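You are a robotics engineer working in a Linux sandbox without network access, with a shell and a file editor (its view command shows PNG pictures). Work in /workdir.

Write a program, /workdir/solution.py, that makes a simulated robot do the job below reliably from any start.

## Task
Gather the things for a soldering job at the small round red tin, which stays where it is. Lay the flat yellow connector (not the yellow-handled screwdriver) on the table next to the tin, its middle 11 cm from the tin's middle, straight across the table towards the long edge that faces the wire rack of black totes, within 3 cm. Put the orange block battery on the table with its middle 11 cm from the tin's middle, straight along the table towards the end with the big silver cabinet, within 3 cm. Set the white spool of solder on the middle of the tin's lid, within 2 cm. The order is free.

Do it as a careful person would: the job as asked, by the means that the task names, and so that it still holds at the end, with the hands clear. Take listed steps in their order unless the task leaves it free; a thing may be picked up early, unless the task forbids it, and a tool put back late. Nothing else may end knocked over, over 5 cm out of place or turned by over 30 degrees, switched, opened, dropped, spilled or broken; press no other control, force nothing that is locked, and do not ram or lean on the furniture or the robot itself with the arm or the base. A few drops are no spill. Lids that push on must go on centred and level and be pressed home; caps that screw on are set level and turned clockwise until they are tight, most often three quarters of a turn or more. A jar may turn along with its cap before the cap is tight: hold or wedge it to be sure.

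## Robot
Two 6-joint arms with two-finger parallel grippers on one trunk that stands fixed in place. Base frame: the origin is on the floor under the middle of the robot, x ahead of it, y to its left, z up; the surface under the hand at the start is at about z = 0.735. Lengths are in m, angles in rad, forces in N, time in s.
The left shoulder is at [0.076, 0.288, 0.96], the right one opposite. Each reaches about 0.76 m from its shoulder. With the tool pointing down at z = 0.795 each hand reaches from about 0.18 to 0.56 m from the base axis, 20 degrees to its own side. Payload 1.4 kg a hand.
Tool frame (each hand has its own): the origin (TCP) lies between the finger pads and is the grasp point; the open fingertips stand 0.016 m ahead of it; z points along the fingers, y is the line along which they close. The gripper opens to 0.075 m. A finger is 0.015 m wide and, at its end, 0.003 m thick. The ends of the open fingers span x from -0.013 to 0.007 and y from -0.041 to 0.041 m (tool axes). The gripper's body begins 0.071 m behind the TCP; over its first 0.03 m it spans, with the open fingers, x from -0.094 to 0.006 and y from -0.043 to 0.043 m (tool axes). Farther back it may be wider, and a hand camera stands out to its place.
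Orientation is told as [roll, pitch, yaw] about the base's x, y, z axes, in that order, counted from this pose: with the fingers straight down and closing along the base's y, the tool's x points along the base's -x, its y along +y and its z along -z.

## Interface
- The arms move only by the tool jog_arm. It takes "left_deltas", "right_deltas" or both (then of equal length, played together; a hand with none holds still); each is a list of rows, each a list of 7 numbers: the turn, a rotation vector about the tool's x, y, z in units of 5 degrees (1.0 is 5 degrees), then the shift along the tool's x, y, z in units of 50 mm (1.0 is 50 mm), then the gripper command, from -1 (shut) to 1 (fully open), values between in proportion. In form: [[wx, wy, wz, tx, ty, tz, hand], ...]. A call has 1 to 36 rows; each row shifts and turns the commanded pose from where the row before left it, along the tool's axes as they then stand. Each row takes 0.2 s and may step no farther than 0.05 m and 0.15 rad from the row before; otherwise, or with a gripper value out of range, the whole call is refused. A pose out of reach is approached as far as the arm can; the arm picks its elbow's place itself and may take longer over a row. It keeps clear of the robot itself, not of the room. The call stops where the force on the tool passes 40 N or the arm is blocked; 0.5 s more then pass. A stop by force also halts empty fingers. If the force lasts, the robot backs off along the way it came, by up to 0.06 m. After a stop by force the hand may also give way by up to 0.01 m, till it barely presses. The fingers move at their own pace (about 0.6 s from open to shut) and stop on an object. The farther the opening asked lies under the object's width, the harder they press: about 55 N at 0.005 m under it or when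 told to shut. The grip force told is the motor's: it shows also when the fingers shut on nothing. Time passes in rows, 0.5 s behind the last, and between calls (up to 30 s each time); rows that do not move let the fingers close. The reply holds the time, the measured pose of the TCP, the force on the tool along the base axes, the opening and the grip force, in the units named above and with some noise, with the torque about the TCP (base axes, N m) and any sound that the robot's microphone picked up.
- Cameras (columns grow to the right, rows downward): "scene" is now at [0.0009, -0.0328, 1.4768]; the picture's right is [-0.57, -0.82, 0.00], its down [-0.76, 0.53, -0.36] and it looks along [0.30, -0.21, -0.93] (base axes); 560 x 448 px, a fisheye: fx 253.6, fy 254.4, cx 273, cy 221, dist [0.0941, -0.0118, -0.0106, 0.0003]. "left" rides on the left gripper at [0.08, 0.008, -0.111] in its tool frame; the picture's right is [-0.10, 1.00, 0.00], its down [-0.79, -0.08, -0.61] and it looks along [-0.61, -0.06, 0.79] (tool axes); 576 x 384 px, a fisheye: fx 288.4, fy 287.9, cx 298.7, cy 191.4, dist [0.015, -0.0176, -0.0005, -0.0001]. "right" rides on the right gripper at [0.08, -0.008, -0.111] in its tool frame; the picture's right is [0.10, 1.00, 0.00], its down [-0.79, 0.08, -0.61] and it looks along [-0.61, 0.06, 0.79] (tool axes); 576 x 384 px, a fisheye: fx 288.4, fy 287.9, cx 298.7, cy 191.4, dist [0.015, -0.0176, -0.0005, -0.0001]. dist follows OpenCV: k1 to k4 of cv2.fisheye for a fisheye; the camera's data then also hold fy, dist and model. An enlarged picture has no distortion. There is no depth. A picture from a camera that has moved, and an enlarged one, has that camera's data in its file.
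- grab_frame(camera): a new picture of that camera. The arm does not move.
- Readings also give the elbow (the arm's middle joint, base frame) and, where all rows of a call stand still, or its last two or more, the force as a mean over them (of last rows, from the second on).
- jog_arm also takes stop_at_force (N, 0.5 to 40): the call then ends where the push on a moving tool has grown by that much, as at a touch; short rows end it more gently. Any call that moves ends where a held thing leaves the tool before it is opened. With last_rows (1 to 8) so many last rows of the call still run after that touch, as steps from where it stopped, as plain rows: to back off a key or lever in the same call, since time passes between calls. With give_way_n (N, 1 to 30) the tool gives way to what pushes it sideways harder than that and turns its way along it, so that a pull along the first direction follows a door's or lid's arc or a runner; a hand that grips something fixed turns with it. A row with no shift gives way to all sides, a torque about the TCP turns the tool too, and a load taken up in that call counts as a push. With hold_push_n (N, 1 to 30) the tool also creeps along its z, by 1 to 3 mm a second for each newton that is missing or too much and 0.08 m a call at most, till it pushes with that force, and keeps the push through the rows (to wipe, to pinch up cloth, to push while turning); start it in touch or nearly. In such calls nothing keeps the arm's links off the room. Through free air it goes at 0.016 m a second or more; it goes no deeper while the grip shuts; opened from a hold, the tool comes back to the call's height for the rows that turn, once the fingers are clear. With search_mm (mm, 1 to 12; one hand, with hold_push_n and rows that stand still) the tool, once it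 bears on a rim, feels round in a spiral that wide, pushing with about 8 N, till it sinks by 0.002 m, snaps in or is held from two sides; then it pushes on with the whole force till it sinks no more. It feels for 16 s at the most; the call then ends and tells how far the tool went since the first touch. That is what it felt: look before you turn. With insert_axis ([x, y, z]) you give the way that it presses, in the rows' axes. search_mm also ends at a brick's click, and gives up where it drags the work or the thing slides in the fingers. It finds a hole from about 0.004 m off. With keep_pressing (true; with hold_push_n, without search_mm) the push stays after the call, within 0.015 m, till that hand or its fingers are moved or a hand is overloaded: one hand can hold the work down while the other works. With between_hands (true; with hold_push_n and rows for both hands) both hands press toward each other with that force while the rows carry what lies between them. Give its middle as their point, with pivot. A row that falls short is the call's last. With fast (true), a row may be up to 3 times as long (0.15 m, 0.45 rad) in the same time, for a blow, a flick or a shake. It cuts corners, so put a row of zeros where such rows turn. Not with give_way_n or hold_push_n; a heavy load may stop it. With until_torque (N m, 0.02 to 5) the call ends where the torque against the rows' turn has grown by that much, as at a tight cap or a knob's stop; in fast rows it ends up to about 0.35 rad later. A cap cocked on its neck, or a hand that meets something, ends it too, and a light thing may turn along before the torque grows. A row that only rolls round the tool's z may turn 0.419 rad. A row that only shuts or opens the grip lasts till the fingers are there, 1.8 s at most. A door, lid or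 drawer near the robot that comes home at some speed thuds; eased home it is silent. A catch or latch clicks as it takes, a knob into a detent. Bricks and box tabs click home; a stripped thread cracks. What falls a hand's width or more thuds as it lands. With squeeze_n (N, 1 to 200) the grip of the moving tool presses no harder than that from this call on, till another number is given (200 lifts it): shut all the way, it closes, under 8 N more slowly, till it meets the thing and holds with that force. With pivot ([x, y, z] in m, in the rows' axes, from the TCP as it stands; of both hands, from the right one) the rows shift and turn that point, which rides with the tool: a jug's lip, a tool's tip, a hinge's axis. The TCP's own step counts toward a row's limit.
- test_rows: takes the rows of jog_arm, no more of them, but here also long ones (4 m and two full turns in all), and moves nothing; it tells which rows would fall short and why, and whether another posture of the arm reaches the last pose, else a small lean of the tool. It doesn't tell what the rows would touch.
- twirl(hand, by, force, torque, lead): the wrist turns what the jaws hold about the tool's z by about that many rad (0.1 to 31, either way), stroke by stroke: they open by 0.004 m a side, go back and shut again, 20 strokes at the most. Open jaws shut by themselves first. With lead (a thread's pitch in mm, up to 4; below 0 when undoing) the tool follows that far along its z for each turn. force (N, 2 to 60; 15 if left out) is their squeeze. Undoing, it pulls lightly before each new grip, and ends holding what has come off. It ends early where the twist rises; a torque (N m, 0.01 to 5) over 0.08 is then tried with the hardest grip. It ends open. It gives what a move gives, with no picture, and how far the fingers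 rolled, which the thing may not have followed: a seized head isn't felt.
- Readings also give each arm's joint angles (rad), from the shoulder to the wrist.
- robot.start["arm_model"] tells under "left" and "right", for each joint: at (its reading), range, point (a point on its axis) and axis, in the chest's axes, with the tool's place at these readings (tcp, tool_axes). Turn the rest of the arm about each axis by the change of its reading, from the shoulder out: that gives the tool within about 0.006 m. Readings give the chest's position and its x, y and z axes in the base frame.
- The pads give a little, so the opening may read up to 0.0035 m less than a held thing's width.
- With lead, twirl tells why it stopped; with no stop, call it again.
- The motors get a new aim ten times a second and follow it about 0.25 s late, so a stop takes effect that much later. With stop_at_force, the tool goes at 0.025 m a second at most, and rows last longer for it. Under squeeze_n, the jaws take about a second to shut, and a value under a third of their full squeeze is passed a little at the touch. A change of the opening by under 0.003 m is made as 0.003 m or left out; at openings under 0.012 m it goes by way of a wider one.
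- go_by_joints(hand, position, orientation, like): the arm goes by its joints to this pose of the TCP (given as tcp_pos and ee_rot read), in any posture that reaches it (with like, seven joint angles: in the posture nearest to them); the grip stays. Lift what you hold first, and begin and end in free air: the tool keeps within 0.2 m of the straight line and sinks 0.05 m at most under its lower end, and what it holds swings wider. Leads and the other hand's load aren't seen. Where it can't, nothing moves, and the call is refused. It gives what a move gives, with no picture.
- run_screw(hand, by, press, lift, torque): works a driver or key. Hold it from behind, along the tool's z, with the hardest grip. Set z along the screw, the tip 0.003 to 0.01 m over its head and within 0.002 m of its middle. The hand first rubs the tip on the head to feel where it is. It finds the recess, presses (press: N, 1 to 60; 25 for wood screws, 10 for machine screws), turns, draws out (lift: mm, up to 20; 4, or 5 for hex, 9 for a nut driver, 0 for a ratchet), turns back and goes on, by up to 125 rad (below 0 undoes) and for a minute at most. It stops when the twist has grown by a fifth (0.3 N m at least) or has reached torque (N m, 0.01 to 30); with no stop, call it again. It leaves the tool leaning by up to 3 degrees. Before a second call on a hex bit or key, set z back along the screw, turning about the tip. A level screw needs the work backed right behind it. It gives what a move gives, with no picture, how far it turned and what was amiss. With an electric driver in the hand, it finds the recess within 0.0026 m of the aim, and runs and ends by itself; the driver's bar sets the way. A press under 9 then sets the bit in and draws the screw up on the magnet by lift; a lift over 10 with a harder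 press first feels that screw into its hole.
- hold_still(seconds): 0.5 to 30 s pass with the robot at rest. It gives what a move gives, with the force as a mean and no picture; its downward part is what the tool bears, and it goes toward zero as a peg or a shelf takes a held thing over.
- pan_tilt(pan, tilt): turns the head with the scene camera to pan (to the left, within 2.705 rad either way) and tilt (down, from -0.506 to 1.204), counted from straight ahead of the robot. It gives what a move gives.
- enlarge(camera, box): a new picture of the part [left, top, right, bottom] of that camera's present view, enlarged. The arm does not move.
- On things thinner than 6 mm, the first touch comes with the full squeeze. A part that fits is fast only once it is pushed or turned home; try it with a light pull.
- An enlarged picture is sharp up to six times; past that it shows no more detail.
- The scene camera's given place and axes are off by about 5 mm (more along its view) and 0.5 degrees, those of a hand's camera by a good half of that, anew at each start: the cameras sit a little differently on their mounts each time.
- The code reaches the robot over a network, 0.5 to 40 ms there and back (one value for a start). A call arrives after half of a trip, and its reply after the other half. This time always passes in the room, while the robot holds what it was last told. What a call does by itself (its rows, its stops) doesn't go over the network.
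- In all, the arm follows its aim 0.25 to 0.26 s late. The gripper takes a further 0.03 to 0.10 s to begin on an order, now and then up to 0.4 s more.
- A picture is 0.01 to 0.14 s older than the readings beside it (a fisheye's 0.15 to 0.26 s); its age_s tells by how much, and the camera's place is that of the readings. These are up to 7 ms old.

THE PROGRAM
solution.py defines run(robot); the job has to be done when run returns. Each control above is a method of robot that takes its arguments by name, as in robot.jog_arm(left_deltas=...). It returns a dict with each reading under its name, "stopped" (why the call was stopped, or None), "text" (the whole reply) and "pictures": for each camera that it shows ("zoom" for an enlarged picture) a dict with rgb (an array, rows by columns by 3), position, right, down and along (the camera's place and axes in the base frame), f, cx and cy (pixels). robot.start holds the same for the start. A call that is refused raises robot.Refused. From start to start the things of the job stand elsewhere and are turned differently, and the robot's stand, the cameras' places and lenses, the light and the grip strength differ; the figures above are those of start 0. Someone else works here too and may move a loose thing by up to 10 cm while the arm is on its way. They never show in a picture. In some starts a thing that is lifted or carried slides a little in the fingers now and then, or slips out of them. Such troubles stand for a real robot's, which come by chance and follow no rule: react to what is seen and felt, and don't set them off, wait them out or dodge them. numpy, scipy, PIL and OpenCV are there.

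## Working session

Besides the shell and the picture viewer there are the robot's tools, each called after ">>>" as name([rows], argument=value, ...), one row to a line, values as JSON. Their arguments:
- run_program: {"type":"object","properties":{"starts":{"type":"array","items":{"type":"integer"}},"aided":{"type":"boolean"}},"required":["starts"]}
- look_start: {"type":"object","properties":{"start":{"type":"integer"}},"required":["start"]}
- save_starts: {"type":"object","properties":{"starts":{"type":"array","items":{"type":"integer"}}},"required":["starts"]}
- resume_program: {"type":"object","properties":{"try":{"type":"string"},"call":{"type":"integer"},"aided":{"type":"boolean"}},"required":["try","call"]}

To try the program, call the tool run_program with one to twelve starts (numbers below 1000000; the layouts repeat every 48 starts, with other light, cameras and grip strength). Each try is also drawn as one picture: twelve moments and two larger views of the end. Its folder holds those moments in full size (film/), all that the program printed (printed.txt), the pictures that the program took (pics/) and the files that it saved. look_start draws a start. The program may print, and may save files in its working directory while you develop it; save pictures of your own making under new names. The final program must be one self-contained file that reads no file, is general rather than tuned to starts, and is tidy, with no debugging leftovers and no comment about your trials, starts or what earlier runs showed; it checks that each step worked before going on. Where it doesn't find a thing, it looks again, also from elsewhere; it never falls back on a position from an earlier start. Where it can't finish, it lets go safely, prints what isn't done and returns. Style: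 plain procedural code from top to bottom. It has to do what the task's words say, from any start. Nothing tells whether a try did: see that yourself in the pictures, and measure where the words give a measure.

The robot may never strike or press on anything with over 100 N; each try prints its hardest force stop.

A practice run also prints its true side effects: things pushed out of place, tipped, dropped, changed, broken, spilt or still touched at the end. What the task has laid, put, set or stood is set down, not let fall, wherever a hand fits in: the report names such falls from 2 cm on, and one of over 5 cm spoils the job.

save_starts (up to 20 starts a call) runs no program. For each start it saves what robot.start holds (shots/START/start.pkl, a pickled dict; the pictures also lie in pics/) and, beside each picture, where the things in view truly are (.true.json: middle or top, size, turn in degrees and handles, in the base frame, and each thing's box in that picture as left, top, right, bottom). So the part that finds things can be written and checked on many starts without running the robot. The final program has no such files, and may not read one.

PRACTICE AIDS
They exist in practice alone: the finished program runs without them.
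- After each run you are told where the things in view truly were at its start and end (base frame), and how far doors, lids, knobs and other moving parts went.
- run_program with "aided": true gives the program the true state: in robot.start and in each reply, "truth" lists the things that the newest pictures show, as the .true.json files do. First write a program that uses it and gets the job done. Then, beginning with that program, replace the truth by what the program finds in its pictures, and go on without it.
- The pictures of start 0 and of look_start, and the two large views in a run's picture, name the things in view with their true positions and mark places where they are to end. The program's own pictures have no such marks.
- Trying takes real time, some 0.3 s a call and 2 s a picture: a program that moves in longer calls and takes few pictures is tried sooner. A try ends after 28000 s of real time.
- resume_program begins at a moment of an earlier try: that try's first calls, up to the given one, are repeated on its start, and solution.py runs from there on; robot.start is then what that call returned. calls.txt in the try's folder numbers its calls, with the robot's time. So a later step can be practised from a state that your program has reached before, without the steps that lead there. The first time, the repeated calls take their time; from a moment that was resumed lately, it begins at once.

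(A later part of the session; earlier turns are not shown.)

```bash
cd /workdir && grep -n "plan conn\|SETB\|STOP\|  grip\|unseen\|touch\|held\|placing\|error\| ease" runs/030_start54/notes.txt | cut -c1-165 | sed -n 22,135p
```

```text
74:[73]    ease [ 1.  -1.   1.1] [ 0.2 -0.5  0.2] lead [-0.   2.4 -3.2] [-0.3 -0.4  1. ]
75:[73]    ease [ 1.  -1.  23.1] [ 0.2 -0.5  0.2] lead [-0.   2.4 -3.2] [-0.3 -0.4  1. ]
76:[74]    ease [1.5 2.5 1.1] [ 0.1 -0.1  0. ] lead [-1.7 -0.2 -4.4] [-0.5 -0.9  1.2]
88:[86]   touch [ 1.6  2.9 -0.8]
97:[110] plan connector right cost 8.3 (place 1.0) [703.5 -38.7 755.3] head 3 tilt 51 bank 10 pad [0. 0. 8.] open 54 gaps [11.  15.8 12.5] spare 3 -> [524.8 -91.5 75
100:[113]   error [-4.5 12.7 14.9] [ 3.2 -2.8  2. ]
101:[113] plan connector right cost 13.3 (place 1.3) [699.2 -40.3 754.9] head 4 tilt 54 bank 10 pad [-5.6 -0.   8. ] open 54 gaps [5.6 9.3 4.2] spare 4 -> [521.2 -95
104:[116]   error [-5.4 12.3 16.3] [ 3.8 -2.6  2.1]
105:[117]    ease [-55.9 -14.8  70.9] [-1.  10.5  1. ] lead [ 1.5 -2.8 -4.4] [-2.8 -1.6 -0.3]
106:[118]    ease [ 1.5 -0.5  1.6] [-0.1  0.3 -0.2] lead [-0.7 -2.8 -6.6] [1.1 1.1 0.9]
108:[120]   unseen connector hidden
109:[120]    ease [-21.4  -4.9  27.9] [-1.1  5.7 -0.2] lead [-0.7 -2.7 -6.6] [1.  1.6 0.8]
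110:[121]    ease [ 0.6 -0.6  6. ] [ 0.3 -0.6 -0.2] lead [ -1.7  -2.3 -11. ] [-5.  -2.3  2.5]
111:[122]    ease [ 0.6 -0.1 -3. ] [-0.1 -0.1 -0.1] lead [-2.4 -2.2 -8.1] [3.8 1.1 0.6]
112:[122]    ease [-17.5  -3.4  12.9] [-0.8  3.8 -0.1] lead [-2.4 -2.2 -8.1] [3.8 1.1 0.6]
113:[123]    ease [ -8.   -1.7 -19.4] [-0.9  2.   0.4] lead [ 5.5 -0.6 14.4] [ 9.3  4.9 -3.5]
114:[124]    ease [ 2.5  2.8 12. ] [ 0.5 -1.2  0.2] lead [ -2.7  -4.6 -11.1] [-10.8  -4.6   3.3]
115:[125]    ease [-2.2 -0.5 -5.2] [-0.2  0.5  0.3] lead [ 0.7 -2.8  0.1] [ 7.   2.7 -1.7]
116:[126]    ease [ -4.4  -2.3 -12.4] [-0.8  1.5  0.1] lead [ 4.9 -0.6 12.5] [ 6.   2.3 -2.9]
117:[127]    ease [ 3.3  1.8 14. ] [ 0.6 -1.1 -0.1] lead [-0.9 -3.7 -8.1] [-10.3  -4.7   3.4]
118:[128]    ease [-11.8  -4.9 -27. ] [-1.5  3.3  0.1] lead [12.7  2.2 26.7] [ 7.8  4.  -4.8]
119:[129]    ease [-0.8 -0.2 -7.7] [-0.3  0.4 -0. ] lead [ 4.  -1.6 13.1] [ 7.2  2.9 -3.7]
120:[130]    ease [11.5  4.5 32.7] [ 1.6 -3.7 -0.2] lead [ -8.1  -6.4 -20.8] [-14.3  -5.9   4.7]
121:[131]    ease [-3.3 -0.7 -5.8] [-0.5  0.9 -0.1] lead [ 4.6 -2.  11.9] [ 8.   3.4 -3.5]
122:[132]    ease [ 4.6  1.7 15. ] [ 0.7 -1.6 -0.3] lead [-0.6 -3.9 -3.6] [-9.3 -3.1  1.4]
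123:[133] SETBACK the right hand did not get to its place
132:[155] plan connector right cost 9.1 (place 0.9) [693.  -36.9 755.7] head 11 tilt 48 bank 10 pad [-11.1   0.    8. ] open 54 gaps [ 9.4 19.  20.1] spare 3 -> [516
135:[158]   error [-10.   11.3  12.1] [ 3.  -4.6  2.1]
136:[158] plan connector right cost 18.8 (place 1.2) [689.4 -38.7 754.9] head 13 tilt 54 bank 10 pad [-16.6   0.    8. ] open 54 gaps [1.8 9.9 4.2] spare 3 -> [ 511.
138:[161]   error [-10.5  11.   13.7] [ 3.1 -4.3  2.2]
139:[162]    ease [-56.5 -19.   72.4] [-3.2 10.4  0.7] lead [ 1.3 -2.3 -5.7] [-4.3 -1.4  1.3]
140:[163]    ease [ 1.3 -1.2  4.4] [-0.1 -0.1 -0.3] lead [-0.8 -1.6 -9.4] [-1.9  0.   1.3]
141:[164]    ease [ 0.1 -0.5  0.7] [ 0.1 -0.3 -0.1] lead [ -1.   -1.1 -10.2] [-5.  -1.4  1.5]
144:[166]   error [-10.1  11.6  14. ] [ 3.5 -4.6  2. ]
145:[166]    ease [-21.4  -6.6  27.5] [-1.2  4.5 -1.7] lead [ -1.   -1.1 -10.2] [-4.2 -1.3  1. ]
146:[167]    ease [-1.8  0.3  2.2] [-0.5  0.6 -0.1] lead [ 0.2 -1.6 -7.2] [3.3 1.6 0.8]
147:[167]    ease [-19.9  -6.7  18. ] [-1.9  4.2 -0.1] lead [ 0.2 -1.6 -7.2] [3.3 1.6 0.8]
148:[168]    ease [-0.3  0.7 -3. ] [ 0.2 -0.2 -0. ] lead [ 0.3 -2.5 -2. ] [ 6.5  3.2 -1. ]
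150:[170]   unseen connector hidden
151:[170]    ease [-2.1 -0.4 -6.3] [-0.1  0.3  0. ] lead [ 2.1 -1.4  1.3] [ 6.2  2.3 -0.7]
152:[171]    ease [2.3 1.  2.3] [ 0.2 -0.4 -0.1] lead [-0.2 -2.4 -0.9] [ 5.7  2.7 -1.6]
153:[172]    ease [-0.7 -0.2  4.5] [ 0.1 -0.2  0.3] lead [ 0.2 -2.3 -5.4] [-15.1  -4.6   2.9]
154:[173]    ease [ -3.1  -1.4 -11.3] [-0.4  0.8  0.2] lead [ 3.1 -1.   5.9] [ 6.3  3.1 -1.5]
155:[174]    ease [ -1.5  -0.9 -12.2] [-0.3  0.7  0. ] lead [ 3.2 -0.8 13.1] [ 7.3  3.3 -3. ]
156:[175]    ease [ 9.1  3.  28.7] [ 1.2 -3.   0.1] lead [ -6.9  -4.3 -21.3] [-12.3  -5.2   3.3]
157:[176]    ease [ -4.9  -2.3 -10.3] [-0.8  1.5  0.1] lead [ 5.1  0.3 11.8] [ 8.4  2.5 -3. ]
158:[177]    ease [ 4.6  1.6 16.9] [ 0.6 -1.7 -0.2] lead [ -2.1  -2.5 -10. ] [-10.8  -4.1   3.2]
159:[178]    ease [-0.3 -0.6  1.1] [ 0.1 -0.2 -0. ] lead [ 1.1 -0.9 -0.3] [-7.2 -1.7  2.3]
160:[179]   grip 0.0319 56.1
161:[180] STOP right stopped in row 4 (right hand): the arm was blocked; the commanded pose is now the measured one [-17.1  -6.8   4.4] [ -9.2  -5.3 -18.4]
162:[181] SETBACK stopped in row 4 (right hand): the arm was blocked; the commanded pose is now the measured one
163:[182]    ease [-18.1  -6.8  -1.2] [-1.6  3.9  0.3] lead [13.8  5.2 31.2] [-7.3 -2.7 -2.4]
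164:[183]    ease [ 5.9  3.2 15.2] [ 0.7 -1.6 -0. ] lead [ 7.2  1.7 17.2] [ 7.2  3.3 -2.5]
165:[184]    ease [ 0.  -0.3  5.7] [ 0.2 -0.3  0.1] lead [11.   4.1 20.8] [-9.7 -3.3 -1.4]
166:[185]    ease [2.5 1.8 2.8] [ 0.2 -0.4  0. ] lead [ 8.5  2.3 17.9] [ 6.6  2.9 -3.1]
185:[219] plan connector right cost 10.8 (place 1.0) [703.6 -38.4 755.3] head 3 tilt 51 bank 10 pad [0. 0. 8.] open 54 gaps [ 9.6 15.3 12.5] spare 2 -> [524.7 -91.6 
188:[222]   error [-9.3 15.3 11.1] [ 2.8 -4.7  1.7]
189:[222] plan connector None
190:[222] SETBACK there is no room to grip the connector
199:[245] plan connector right cost 12.3 (place 1.0) [703.8 -39.4 755.3] head 11 tilt 51 bank 10 pad [0. 0. 8.] open 54 gaps [10.2 15.3 12.5] spare 4 -> [524.5 -91.6
202:[248]   error [-9.8 12.7 13.3] [ 2.8 -4.3  2. ]
203:[248] plan connector None
204:[248] SETBACK there is no room to grip the connector
213:[271] plan connector right cost 14.1 (place 0.9) [693.1 -37.  755.7] head 11 tilt 48 bank 10 pad [-11.1   0.    8. ] open 54 gaps [ 5.9 14.3 20.1] spare 3 -> [51
218:[275]   error [ 3.4 14.8  2.1] [ 1.5 -7.  -0.4]
223:[279]   error [ 4.4 13.1 -2.9] [ 0.5 -7.4 -0.4]
224:[280]    ease [  6.2 -12.9  63.9] [-6.5 -3.7  0. ] lead [ 1.6 -0.4  0.6] [-2.2  1.3  0. ]
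225:[281]    ease [ 2.2 -1.3  1.7] [-0.4  0.1 -0. ] lead [-0.4  0.8 -1.5] [0.2 0.5 2.1]
229:[284]   error [ 3.3 12.4 -3.1] [ 0.2 -7.2 -0.4]
230:[284]    ease [  6.9 -12.7  34.5] [-3.4 -1.3 -0.1] lead [-0.3  0.8 -1.5] [0.4 0.3 1.5]
231:[285]    ease [ 0.2 -0.6 -0.3] [ 0.  -0.2 -0. ] lead [-0.9  1.3 -1. ] [ 1.  -1.7  1.2]
232:[285]    ease [ 5.4 -9.7 22.4] [-1.8 -1.2 -0. ] lead [-0.9  1.3 -1. ] [ 1.  -1.7  1.2]
233:[286]    ease [-0.5 -1.  -0.2] [-0.   0.1  0.3] lead [-0.7  2.2 -0.7] [-0.7 -0.4  1.5]
235:[288]   error [ 2.8 11.7 -1.8] [ 0.2 -7.1 -0.4]
236:[288]    ease [-1.2 -2.1  1.1] [-0.   0.1  0.5] lead [-0.7  2.2 -0.7] [-0.9 -0.7  1.2]
237:[289]    ease [0.9 0.6 0.4] [ 0.3 -0.2  0.1] lead [-1.6  1.6 -1. ] [ 0.  -0.6  2.9]
238:[290]   grip 0.0549 55.4
263:[293]   held at [ 233.5 -164.9  784.9] yaw -2   0.92
264:[293]   placing 0.55 [415.5 -85.6 823.1] head -69 tilt -28 bank 0
266:[296]   unseen tin hidden
291:[298]   held at [416.9 -90.1 851.4] yaw -10   0.84
292:[298]   placing 0.48 [415.5 -85.9 823.7] head -69 tilt -28 bank -0
293:[298]    ease [-0.9 -4.   1.9] [-1.1 -1.   0.1] lead [0.8 4.3 2.6] [-3.2 -1.3  0. ]
294:[299]    ease [-0.1 -0.8  0.9] [-0.2 -0.1 -0. ] lead [1.  5.1 1.8] [-2.6 -1.  -1.3]
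295:[299]    ease [-0.1 -0.8 22.9] [-0.2 -0.1 -0. ] lead [1.  5.1 1.8] [-2.6 -1.  -1.3]
296:[300]    ease [2.1 1.8 0.3] [ 0.4  0.2 -0.1] lead [-1.2  3.3  1.4] [-0.7 -1.2  0.5]
310:[314]   touch [ 0.9  1.7 -3.3]
318:[337] plan connector right cost 13.6 (place 0.9) [693.  -36.9 755.7] head 11 tilt 48 bank 10 pad [-11.1   0.    8. ] open 54 gaps [ 6.6 15.2 20.1] spare 3 -> [51
321:[340]   error [-8.7 11.8 12.9] [ 2.5 -4.3  2.2]
322:[340] plan connector right cost 16.3 (place 1.0) [672.9 -35.4 755.3] head 13 tilt 51 bank 0 pad [-33.3   0.    8. ] open 54 gaps [ 3.9  4.  16.1] spare 4 -> [ 50
325:[343]   error [-9.1 10.8 13.3] [ 2.6 -4.3  1.8]
326:[344]    ease [-56.5 -22.4  70.1] [-1.7 10.2 -0.1] lead [-1.   0.7 -3.6] [-0.4  0.4  0.3]
327:[345]    ease [0.6 2.4 1.9] [ 0.3  0.  -0.2] lead [-2.1 -1.7 -5.7] [5.  2.7 0.9]
330:[347]   unseen connector hidden
331:[347]    ease [-20.9  -2.3  29.3] [-0.9  5.1 -0.2] lead [-2.  -1.7 -5.5] [4.8 2.5 1.4]
332:[348]    ease [2.9 2.2 9.2] [ 0.2 -1.5  0. ] lead [ -5.4  -4.  -14.2] [-2.8 -0.8  2.6]
333:[349]    ease [5.2 2.4 7.2] [ 0.3 -1.8  0.1] lead [ -9.6  -5.6 -17.7] [3.1 1.7 2.3]
334:[350]    ease [5.6 2.2 6.6] [ 0.4 -2.   0. ] lead [-13.4  -7.  -20.6] [-2.5 -1.1  1.3]
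335:[351]    ease [5.1 1.9 7. ] [ 0.2 -1.3  0.1] lead [-16.7  -8.1 -21. ] [5.6 2.8 1.1]
336:[352]    ease [ 1.1 -0.1  8. ] [-0.1 -0.1 -0.1] lead [-16.5  -7.5 -22. ] [7.6 3.5 2.1]
337:[353]    ease [ 0.8 -0.1  7.7] [ 0.  -0.4 -0. ] lead [-17.4  -7.5 -21.7] [-0.6  0.2  1.6]
338:[354]    ease [-0.2 -0.6  8. ] [ 0.2 -0.3  0.1] lead [-17.2  -7.  -22. ] [-3.6 -2.7  1.5]
339:[355]    ease [0.8 0.1 8.3] [-0.1  0.1  0. ] lead [-18.3  -7.3 -22.3] [12.3  5.8  1. ]
340:[356]    ease [0.8 0.1 8.3] [-0.1  0.1  0. ] lead [-19.2  -7.5 -22.3] [10.3  5.1  2. ]
341:[356]    ease [-17.1  -3.9  25.2] [-0.9  3.8  0. ] lead [-19.2  -7.5 -22.3] [10.3  5.1  2. ]
342:[357]    ease [ 0.5  2.9 21.8] [ 1.  -0.7  0.1] lead [-19.  -10.1 -26.8] [8.2 3.9 0.8]
343:[358]    ease [-2.9  0.4 16.6] [0.4 0.5 0.1] lead [-15.7  -8.5 -28.1] [4.9 2.7 2.4]
344:[359] STOP right None [4.7 3.1 2.5] [-19.3 -10.6 -29.4]
345:[360] SETBACK the right hand did not follow
353:[381] plan connector right cost 12.8 (place 0.9) [692.8 -37.2 755.7] head 11 tilt 48 bank 10 pad [-11.1  -0.    8. ] open 54 gaps [ 8.7 16.9 20.1] spare 4 -> [51
356:[384]   error [-5.1 11.1 15.3] [ 3.1 -3.   2. ]
357:[384] plan connector right cost 16.3 (place 0.9) [688.3 -38.2 755.3] head 12 tilt 51 bank 10 pad [-16.7  -0.    8. ] open 54 gaps [ 5.4 14.  12.5] spare 4 -> [ 5
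360:[387]   error [-10.3  11.2  14.5] [ 3.  -4.   2.2]
361:[388]    ease [-55.8 -15.5  71.6] [-3.4  8.1 -0.2] lead [ 0.6 -2.3 -6.5] [-1.4  0.4  1.2]
```

```bash
cd /workdir && wc -l src/*.py && cat src/a_head.py src/c_motion.py
```

```text
  275 src/a_head.py
  298 src/b_vision.py
  173 src/c_motion.py
  289 src/d_survey.py
  187 src/e_plan.py
  329 src/f_job.py
  131 src/z_dev.py
 1682 total
"""Gather a connector, a battery and a spool of solder at the red tin.

The head camera finds the things, the table's edge, the rack and the height of
the clutter. Each thing is then moved by the grip that keeps the most room
round the hand; the hand's camera corrects the arm's readings on the way, and
the head camera checks the result. Lengths are in m and angles in rad.
"""
from contextlib import suppress
from itertools import product
from types import SimpleNamespace

import cv2
import numpy as np
from scipy import ndimage, signal
from scipy.spatial.transform import Rotation

TABLE = 0.735
BESIDE_TIN = 0.11
UP = np.array([0.0, 0.0, 1.0])
DEGREE = np.pi / 180


# ---------------------------------------------------------------- geometry

def turned(axis, angle):
    """Rotation matrices about a base axis, for one angle or an array of them."""
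    angle = np.asarray(angle, float)
    vectors = angle.reshape(-1, 1) * np.eye(3)["xyz".index(axis)]
    return Rotation.from_rotvec(vectors).as_matrix().reshape(angle.shape + (3, 3))


def matrix(vector):
    return Rotation.from_rotvec(vector).as_matrix()


def vector(rotation):
    return Rotation.from_matrix(rotation).as_rotvec()


def level(angle):
    """Level unit vectors at these bearings."""
    return np.stack([np.cos(angle), np.sin(angle), 0 * np.asarray(angle)], -1)


def bearing_of(way):
    return np.arctan2(way[..., 1], way[..., 0])


def length(way):
    return np.linalg.norm(way, axis=-1)


def apart(a, b):
    """Level distance between points."""
    return length((a - b)[..., :2])


def carried(pose, points):
    """Points given in the frame of a pose, or of several, in the base frame."""
    position, axes = pose
    return position[..., None, :] + points @ np.swapaxes(axes, -1, -2)


def corners(size):
    return np.array(list(product((-0.5, 0.5), repeat=3))) * np.asarray(size)


def ring(radius, height):
    return radius * level(np.arange(32) * np.pi / 16) + height * UP


def block(size, rounding, height=0.0):
    """Points on a box with rounded edges."""
    ways = np.array(list(product((0, 1), repeat=3))[1:], float)
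    ways /= np.linalg.norm(ways, axis=1, keepdims=True)
    eighth = np.array(size) / 2 - rounding + rounding * ways
    return (corners(2)[:, None] * eighth).reshape(-1, 3) + height * UP


def picked(pose, index):
    return pose[0][index], pose[1][index]


def box_distance(points, middle, axes, size):
    beyond = np.abs((points - middle) @ axes) - np.asarray(size) / 2
    return length(np.maximum(beyond, 0)) + np.minimum(beyond.max(-1), 0)


# -------------------------------------------------------------- the things

SIZE = {"spool": np.array([0.058, 0.058, 0.031]),
        "tin": np.array([0.054, 0.054, 0.059]),
        "battery": np.array([0.026, 0.017, 0.048]),
        "connector": np.array([0.074, 0.026, 0.022])}
ROUND = ("tin", "spool")

# Convex parts whose rims bound the colour of each thing in a picture.
PARTS = {"tin": [np.r_[ring(0.025, -0.0295), ring(0.025, 0.02)],
                 np.r_[ring(0.0267, 0.018), ring(0.0267, 0.0285), ring(0.026, 0.0295)]],
         "spool": [np.r_[ring(0.029, 0.0155), ring(0.029, 0.0135)],
                   np.r_[ring(0.029, -0.0155), ring(0.029, -0.0135)],
                   ring(0.009, 0.0155)],
         "battery": [block((0.0254, 0.0167, 0.0455), 0.0016, -0.00125),
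                     block((0.0254, 0.0167, 0.002), 0.001, 0.0205)],
         "connector": [block(SIZE["connector"], 0.0045)]}

# The ways each thing can rest; the first is the proper one.
RESTS = {"tin": [np.eye(3)],
         "spool": [np.eye(3), turned("y", np.pi / 2)],
         "battery": [np.eye(3), turned("y", np.pi / 2), turned("y", np.pi / 2) @ turned("z", np.pi / 2)],
         "connector": [np.eye(3)]}


def new_thing(kind, middle, axes):
    return SimpleNamespace(kind=kind, middle=np.array(middle, float), axes=axes)


def extent(thing, way):
    """The thing's size along a direction."""
    own = np.abs(np.einsum("...i,...ij->...j", way, thing.axes))
    if thing.kind in ROUND:
        return SIZE[thing.kind][0] * length(own[..., :2]) + SIZE[thing.kind][2] * own[..., 2]
    return own @ SIZE[thing.kind]


def upright(thing):
    return abs(thing.axes[2, 2]) > 0.9


def surface(thing):
    return np.concatenate(PARTS[thing.kind]) @ thing.axes.T + thing.middle


def thing_distance(points, thing):
    if thing.kind not in ROUND:
        return box_distance(points, thing.middle, thing.axes, SIZE[thing.kind])
    own = (points - thing.middle) @ thing.axes
    flat = np.stack([np.hypot(own[..., 0], own[..., 1]), 0 * own[..., 1], own[..., 2]], -1)
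    return box_distance(flat, 0, np.eye(3), SIZE[thing.kind])


# ------------------------------------------------------------------ the arms

SIDE = {"left": 1.0, "right": -1.0}
SHOULDER = {hand: np.array([0.06, 0.3 * side, 0.96]) for hand, side in SIDE.items()}
SHOULDER_OFFSET, UPPER_ARM, WRIST_LINK = 0.02, 0.264, 0.074
FOREARM, FOREARM_BEND = np.hypot(0.245, 0.06), np.arctan2(0.06, 0.245)
WRIST_TO_TCP = np.array([0.044, 0.0, 0.1663])
FINGERS_DOWN = np.diag([-1.0, 1.0, -1.0])
PARKED = np.array([0.0, -0.05, 0.0, 1.3, 0.0, np.pi / 2, 0.0])
INWARD = 0.4
LOWEST = np.array([-2.583, -1.536, -np.inf, 0.035, -1.536, 0.035, -2.059])
HIGHEST = np.array([3.019, 2.059, np.inf, 3.054, 1.536, 3.107, 2.059])
WIDEST = 0.075

# The plate that carries the arms, and the shoulders on it: middle and size.
PLATE = (np.array([0.04, 0.0, 0.878]), np.array([0.22, 0.82, 0.03]))
BODY = [PLATE] + [(place - 0.01 * UP, np.array([0.1, 0.1, 0.11])) for place in SHOULDER.values()]
CLEAR_OF_PLATE = 0.23


def joints_for(hand, position, axes):
    """Joint angles for TCP poses, and how much reach each leaves to spare."""
    side = SIDE[hand]
    across, along = axes[..., 0], axes[..., 2]
    wrist = position - axes @ WRIST_TO_TCP - SHOULDER[hand]
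    bearing = bearing_of(wrist)
    outward = level(bearing)
    pitch = np.arctan2(-along[..., 2], (along * outward).sum(-1))
    swing = np.arcsin(np.clip((along * np.cross(UP, outward)).sum(-1), -1, 1))
    out = np.hypot(wrist[..., 0], wrist[..., 1]) - SHOULDER_OFFSET - WRIST_LINK * np.cos(pitch)
    up = wrist[..., 2] + WRIST_LINK * np.sin(pitch)
    span = np.hypot(out, up)
    elbow = np.arccos(np.clip((span ** 2 - UPPER_ARM ** 2 - FOREARM ** 2) / (2 * UPPER_ARM * FOREARM), -1, 1))
    lean = np.arctan2(out, up) - np.arctan2(FOREARM * np.sin(elbow), UPPER_ARM + FOREARM * np.cos(elbow))
    unrolled = -np.sin(pitch)[..., None] * outward - np.cos(pitch)[..., None] * UP
    roll = np.arctan2((np.cross(unrolled, across) * along).sum(-1), (unrolled * across).sum(-1))
    wrist_pitch = pitch - lean - elbow - FOREARM_BEND + np.pi / 2
    joints = [-side * bearing, lean, 0 * lean, elbow + FOREARM_BEND, wrist_pitch, np.pi / 2 + side * swing, -side * roll]
    return np.stack(joints, -1), UPPER_ARM + FOREARM - span


def pose_for(hand, joints):
    """TCP poses for joint angles, and points along the arm from the shoulder to the wrist."""
    side = SIDE[hand]
    outward = level(-side * joints[..., 0])

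    def dipped(angle):
        return np.cos(angle)[..., None] * outward - np.sin(angle)[..., None] * UP

    forearm_pitch = joints[..., 1] + joints[..., 3] - np.pi / 2
    pitch = forearm_pitch + joints[..., 4]
    shoulder = SHOULDER[hand] + SHOULDER_OFFSET * outward
    elbow = shoulder + UPPER_ARM * dipped(joints[..., 1] - np.pi / 2)
    forearm_end = elbow + FOREARM * dipped(forearm_pitch - FOREARM_BEND)
    wrist = forearm_end + WRIST_LINK * dipped(pitch)
    swing, roll = side * (joints[..., 5:6] - np.pi / 2), -side * joints[..., 6:7]
    along = np.cos(swing) * dipped(pitch) + np.sin(swing) * np.cross(UP, outward)
    unrolled = dipped(pitch + np.pi / 2)
    across = np.cos(roll) * unrolled + np.sin(roll) * np.cross(along, unrolled)
    axes = np.stack([across, np.cross(along, across), along], -1)
    links = [shoulder + part * (elbow - shoulder) for part in (0.4, 0.7, 1.0)]
    links += [elbow + part * (forearm_end - elbow) for part in (0.25, 0.5, 0.75, 1.0)]
    links += [wrist, wrist - 0.05 * unrolled]
    return wrist + axes @ WRIST_TO_TCP, axes, np.stack(links, -2)


def tool_axes(heading, tilt, bank=0.0):
    """Fingers tilted from straight down toward a heading, their closing line banked."""
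    return turned("z", heading) @ turned("x", bank) @ turned("y", -np.asarray(tilt)) @ FINGERS_DOWN


def within_reach(hand, position, axes, reserve=0.0):
    """The poses, drawn in toward the shoulder where the elbow would have to straighten."""
    for _ in range(4):
        joints, spare = joints_for(hand, position, axes)
        position = position + np.minimum(spare - 0.002 - reserve, 0)[..., None] * level(-SIDE[hand] * joints[..., 0])
    return position, axes


def risen(hand, position, axes, rise):
    """The poses raised. Near the plate they also move ahead, and they keep the elbow from snapping through."""
    ahead = np.minimum(CLEAR_OF_PLATE - position[..., :1], rise - 0.025).clip(0)
    return within_reach(hand, position + rise * UP + ahead * level(0.0), axes, reserve=0.12 * np.squeeze(rise))


def in_range(joints):
    return np.clip(joints, LOWEST + 0.03, HIGHEST - 0.03)


def joint_path(hand, *stations):
    """TCP poses along straight lines between sets of joint angles, closer together where each line ends."""
    stations, legs = in_range(stations), []
    for start, end in zip(stations, stations[1:]):
        parts = np.sin(np.linspace(0, np.pi / 2, int(np.abs(end - start).max() / 0.045) + 2)[1:, None])
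        legs.append(start + parts * (end - start))
    return pose_for(hand, np.concatenate(legs))[:2]


def straight_path(hand, start, end, pace):
    """TCP poses on the straight way to an end, spaced by the pace, and closer where a joint has far to turn."""
    twist = vector(start[1].T @ end[1])
    parts = np.linspace(0, 1, 201)[:, None]
    way = start[0] + parts * (end[0] - start[0]), start[1] @ matrix(parts * twist)
    turning = np.abs(np.diff(joints_for(hand, *way)[0], axis=0)).max(1)
    effort = np.maximum(max(length(end[0] - start[0]), length(twist) / 3, 1e-6) / 200, turning / 5).cumsum()
    marks = np.linspace(0, effort[-1], int(effort[-1] / pace) + 2)[1:]
    return picked(way, 1 + np.searchsorted(effort, marks).clip(0, 199))


def finger_points(opening, side):
    """Points on one finger, in the tool frame."""
    # From the tip back: z, the x of the slanted edge, and the thickness.
    sections = np.array([(0.016, -0.005, 0.003), (0.004, -0.014, 0.006), (-0.01, -0.024, 0.01), (-0.025, -0.035, 0.015),
                         (-0.04, -0.047, 0.02), (-0.056, -0.062, 0.027), (-0.066, -0.09, 0.031)])
    sections = np.r_[sections, (sections[:4] + sections[1:5]) / 2]
    shut = np.array([[x, side * y, z] for z, back, thick in sections
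                     for x in (0.005, back / 2, back) for y in (0.0, thick)])
    return shut + np.multiply.outer(opening, [0, side / 2, 0])[..., None, :]


def both_fingers(opening):
    return np.concatenate([finger_points(opening, side) for side in (1, -1)], -2)


def hand_points(hand):
    """Points on the gripper's body and on its camera, in the tool frame."""
    lens = np.array([0.08, 0.008 * SIDE[hand], -0.111])
    look = turned("y", -0.657)
    cube = np.array(list(product((-0.012, 0, 0.012), (-0.013, 0, 0.013), (-0.027, -0.003)))) @ look.T + lens
    stalk = [[x, lens[1] * x / lens[0] + y, -0.114] for x in (0.015, 0.035, 0.055, 0.07) for y in (-0.005, 0.005)]
    rack = list(product([0.007], np.linspace(-0.04, 0.04, 9), [-0.058]))
    rail = list(product(np.linspace(-0.094, 0.006, 6), np.linspace(-0.045, 0.045, 5), [-0.071]))
    behind = list(product((-0.094, -0.044, 0.006), (-0.045, 0, 0.045), [-0.1]))
    return np.r_[cube, stalk, rack, rail, behind]


# ------------------------------------------------------------ moving the arms
#
# A pose is a position and a matrix of axes. "Read" poses are what the robot
# tells; "true" poses include the error that the hand's camera has shown.

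class Setback(Exception):
    """A step did not work out."""


def new_cell(robot):
    """Everything that is known about the robot and the table."""
    cell = SimpleNamespace(robot=robot, readings=robot.start, things={}, clutter=None, home_pan=0.0,
                           toward_rack=None, failed=[],
                           opening={hand: WIDEST for hand in SIDE},
                           error={hand: (np.zeros(3), np.eye(3)) for hand in SIDE})
    cell.command = {hand: read_pose(cell, hand) for hand in SIDE}
    return cell


def read_pose(cell, hand, readings=None):
    readings = readings or cell.readings
    turn = Rotation.from_euler("xyz", readings[hand + "_ee_rot"]).as_matrix()
    return np.array(readings[hand + "_tcp_pos"], float), turn @ FINGERS_DOWN


def true_pose(cell, hand):
    return as_true(cell, hand, read_pose(cell, hand))


def as_read(cell, hand, pose):
    shift, turn = cell.error[hand]
    return pose[0] - shift, turn.T @ pose[1]


def joints_at(cell, hand, pose):
    return joints_for(hand, *as_read(cell, hand, pose))[0]


def as_true(cell, hand, pose):
    shift, turn = cell.error[hand]
    return pose[0] + shift, turn @ pose[1]


def raised(cell, hand, pose, rise):
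    return as_true(cell, hand, risen(hand, *as_read(cell, hand, pose), rise))


def backed(cell, hand, pose, back):
    """True poses drawn back along the fingers; the farther, the more they are upright and the elbow is bent."""
    axes = matrix(np.cross(UP, pose[1][..., 2]) * back / 0.3) @ pose[1]
    read = as_read(cell, hand, (pose[0] - back * axes[..., 2], axes))
    return as_true(cell, hand, within_reach(hand, *read, reserve=0.1 * back))


def grip_width(cell, hand):
    return cell.readings[hand + "_grip_width"]


def go_to(cell, hand, pose):
    """Go by the joints to a read pose. This also settles where the command stands."""
    orientation = Rotation.from_matrix(pose[1] @ FINGERS_DOWN).as_euler("xyz")
    cell.command[hand] = pose
    with suppress(cell.robot.Refused):
        cell.readings = cell.robot.go_by_joints(hand=hand, position=pose[0].tolist(), orientation=orientation.tolist(),
                                                like=joints_for(hand, *pose)[0].tolist())


def jog(cell, hand, poses, pace, settling=0):
    """Lead the command through read poses, by the pace a row at most, and check that the hand follows."""
    position, axes = cell.command[hand]
    rows, stopped, grip = [], None, 2 * cell.opening[hand] / WIDEST - 1
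    for pose in poses:
        for goal, goal_axes in zip(*straight_path(hand, (position, axes), pose, pace)):
            rows.append(np.r_[vector(axes.T @ goal_axes) / (5 * DEGREE), (goal - position) @ axes / 0.05, grip].tolist())
            position, axes = goal, goal_axes
    rows += [[0, 0, 0, 0, 0, 0, grip]] * settling
    while rows and not stopped:
        cell.readings = cell.robot.jog_arm(**{hand + "_deltas": rows[:36]})
        rows, stopped = rows[36:], cell.readings["stopped"]
    cell.command[hand] = position, axes
    if stopped or length(position - read_pose(cell, hand)[0]) > 0.035:
        say('STOP', hand, stopped, cell.readings[hand + "_force"], (position - read_pose(cell, hand)[0]) * 1000)  #dev
        go_to(cell, hand, read_pose(cell, hand))
        raise Setback(stopped or f"the {hand} hand did not follow")


def set_opening(cell, hand, opening):
    cell.opening[hand] = float(np.clip(opening, 0, WIDEST))
    jog(cell, hand, [cell.command[hand]], 0.01)


def travel(cell, hand, stations, pace=0.045):
    """Move through free air by way of these sets of joint angles."""
    jog(cell, hand, zip(*joint_path(hand, joints_for(hand, *cell.command[hand])[0], *stations)), pace)


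def way_in(cell, hand, pose):
    """Joint angles from the parked arm to a pose: first round, then down."""
    joints = joints_at(cell, hand, pose)
    return [np.r_[joints[0], PARKED[1:]], joints]


def miss_of(cell, hand, goal):
    position, axes = true_pose(cell, hand)
    return length(goal[0] - position) + 0.06 * length(vector(goal[1] @ axes.T))


def ease(cell, hand, goal, within):
    """Go gently to a true pose, then move each joint's command on by what friction leaves of its way.

    The corrections are small, as large ones set the arm swinging, and they never press the hand down hard.
    """
    for attempt in range(11):
        say('   ease', (true_pose(cell, hand)[0] - goal[0]) * 1000, vector(true_pose(cell, hand)[1] @ goal[1].T) / DEGREE, 'lead', (cell.command[hand][0] - read_pose(cell, hand)[0]) * 1000, cell.readings[hand + "_force"], level=2)  #dev
        miss = miss_of(cell, hand, goal)
        if miss < within + 0.0005 * attempt:
            return
        part, lower = (min(0.007 / miss, 1), 0.014) if attempt else (1, 0.005)
        way = joints_at(cell, hand, goal) - joints_for(hand, *read_pose(cell, hand))[0]
        position, axes, _ = pose_for(hand, joints_for(hand, *cell.command[hand])[0] + part * way)
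        position[2] = max(position[2], as_read(cell, hand, goal)[0][2] - lower)
        jog(cell, hand, [within_reach(hand, position, axes, reserve=-0.0005)], 0.005, settling=3)
    raise Setback(f"the {hand} hand did not get to its place")


def lift(cell, hand, rise, pace=0.012):
    """Raise the hand. It tilts where a joint comes to the end of its range."""
    rises = np.linspace(0, rise, int(rise / 0.025) + 2)[1:, None]
    joints = joints_for(hand, *risen(hand, *cell.command[hand], rises))[0]
    jog(cell, hand, zip(*pose_for(hand, in_range(joints))[:2]), pace)


def sink(cell, hand, depth):
    """Go down in short steps till the hand stops following. Tells whether it did within this depth.

    The joints are soft, so a touch shows far sooner in the hand's place than in the force.
    """
    heights = []
    for _ in range(int(depth / 0.002)):
        position, axes = cell.command[hand]
        jog(cell, hand, [within_reach(hand, position - 0.002 * UP, axes)], 0.004)
        heights.append(read_pose(cell, hand)[0][2])
        say('   down', true_pose(cell, hand)[0] * 1000, 'lead', (cell.command[hand][0] - read_pose(cell, hand)[0]) * 1000, cell.readings[hand + "_force"], level=2)  #dev
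        under_way = heights[0] - heights[-1] > 0.005 or heights[-1] - position[2] > 0.01
        if under_way and len(heights) > 2 and heights[-3] - heights[-1] < 0.001:
            jog(cell, hand, [(position + 0.001 * UP, axes)], 0.004)
            return True
    return False


def swing_in(cell, hand):
    """Swing the hand level toward the robot's middle, away from tall things that may stand beside or over it."""
    position, axes = cell.command[hand]
    offset = position - SHOULDER[hand]
    angle = -SIDE[hand] * max(SIDE[hand] * bearing_of(offset) + INWARD, 0)
    with suppress(Setback):
        jog(cell, hand, [(SHOULDER[hand] + turn @ offset, axes) for turn in turned("z", np.linspace(0, angle, 8))], 0.02)


def park(cell, hand):
    """Take the arm up and to its side, out of the head camera's way. Where it is held up, it backs off first."""
    for _ in range(4):
        with suppress(Setback):
            lift(cell, hand, max(1.12 - cell.command[hand][0][2], 0), 0.04)
            travel(cell, hand, [np.r_[joints_for(hand, *cell.command[hand])[0][0], PARKED[1:]], PARKED])
            break
        with suppress(Setback):
            position, axes = cell.command[hand]
            jog(cell, hand, [within_reach(hand, position - 0.03 * axes[:, 2], axes)], 0.01)
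    go_to(cell, hand, pose_for(hand, PARKED)[:2])
    cell.error[hand] = np.zeros(3), np.eye(3)
```

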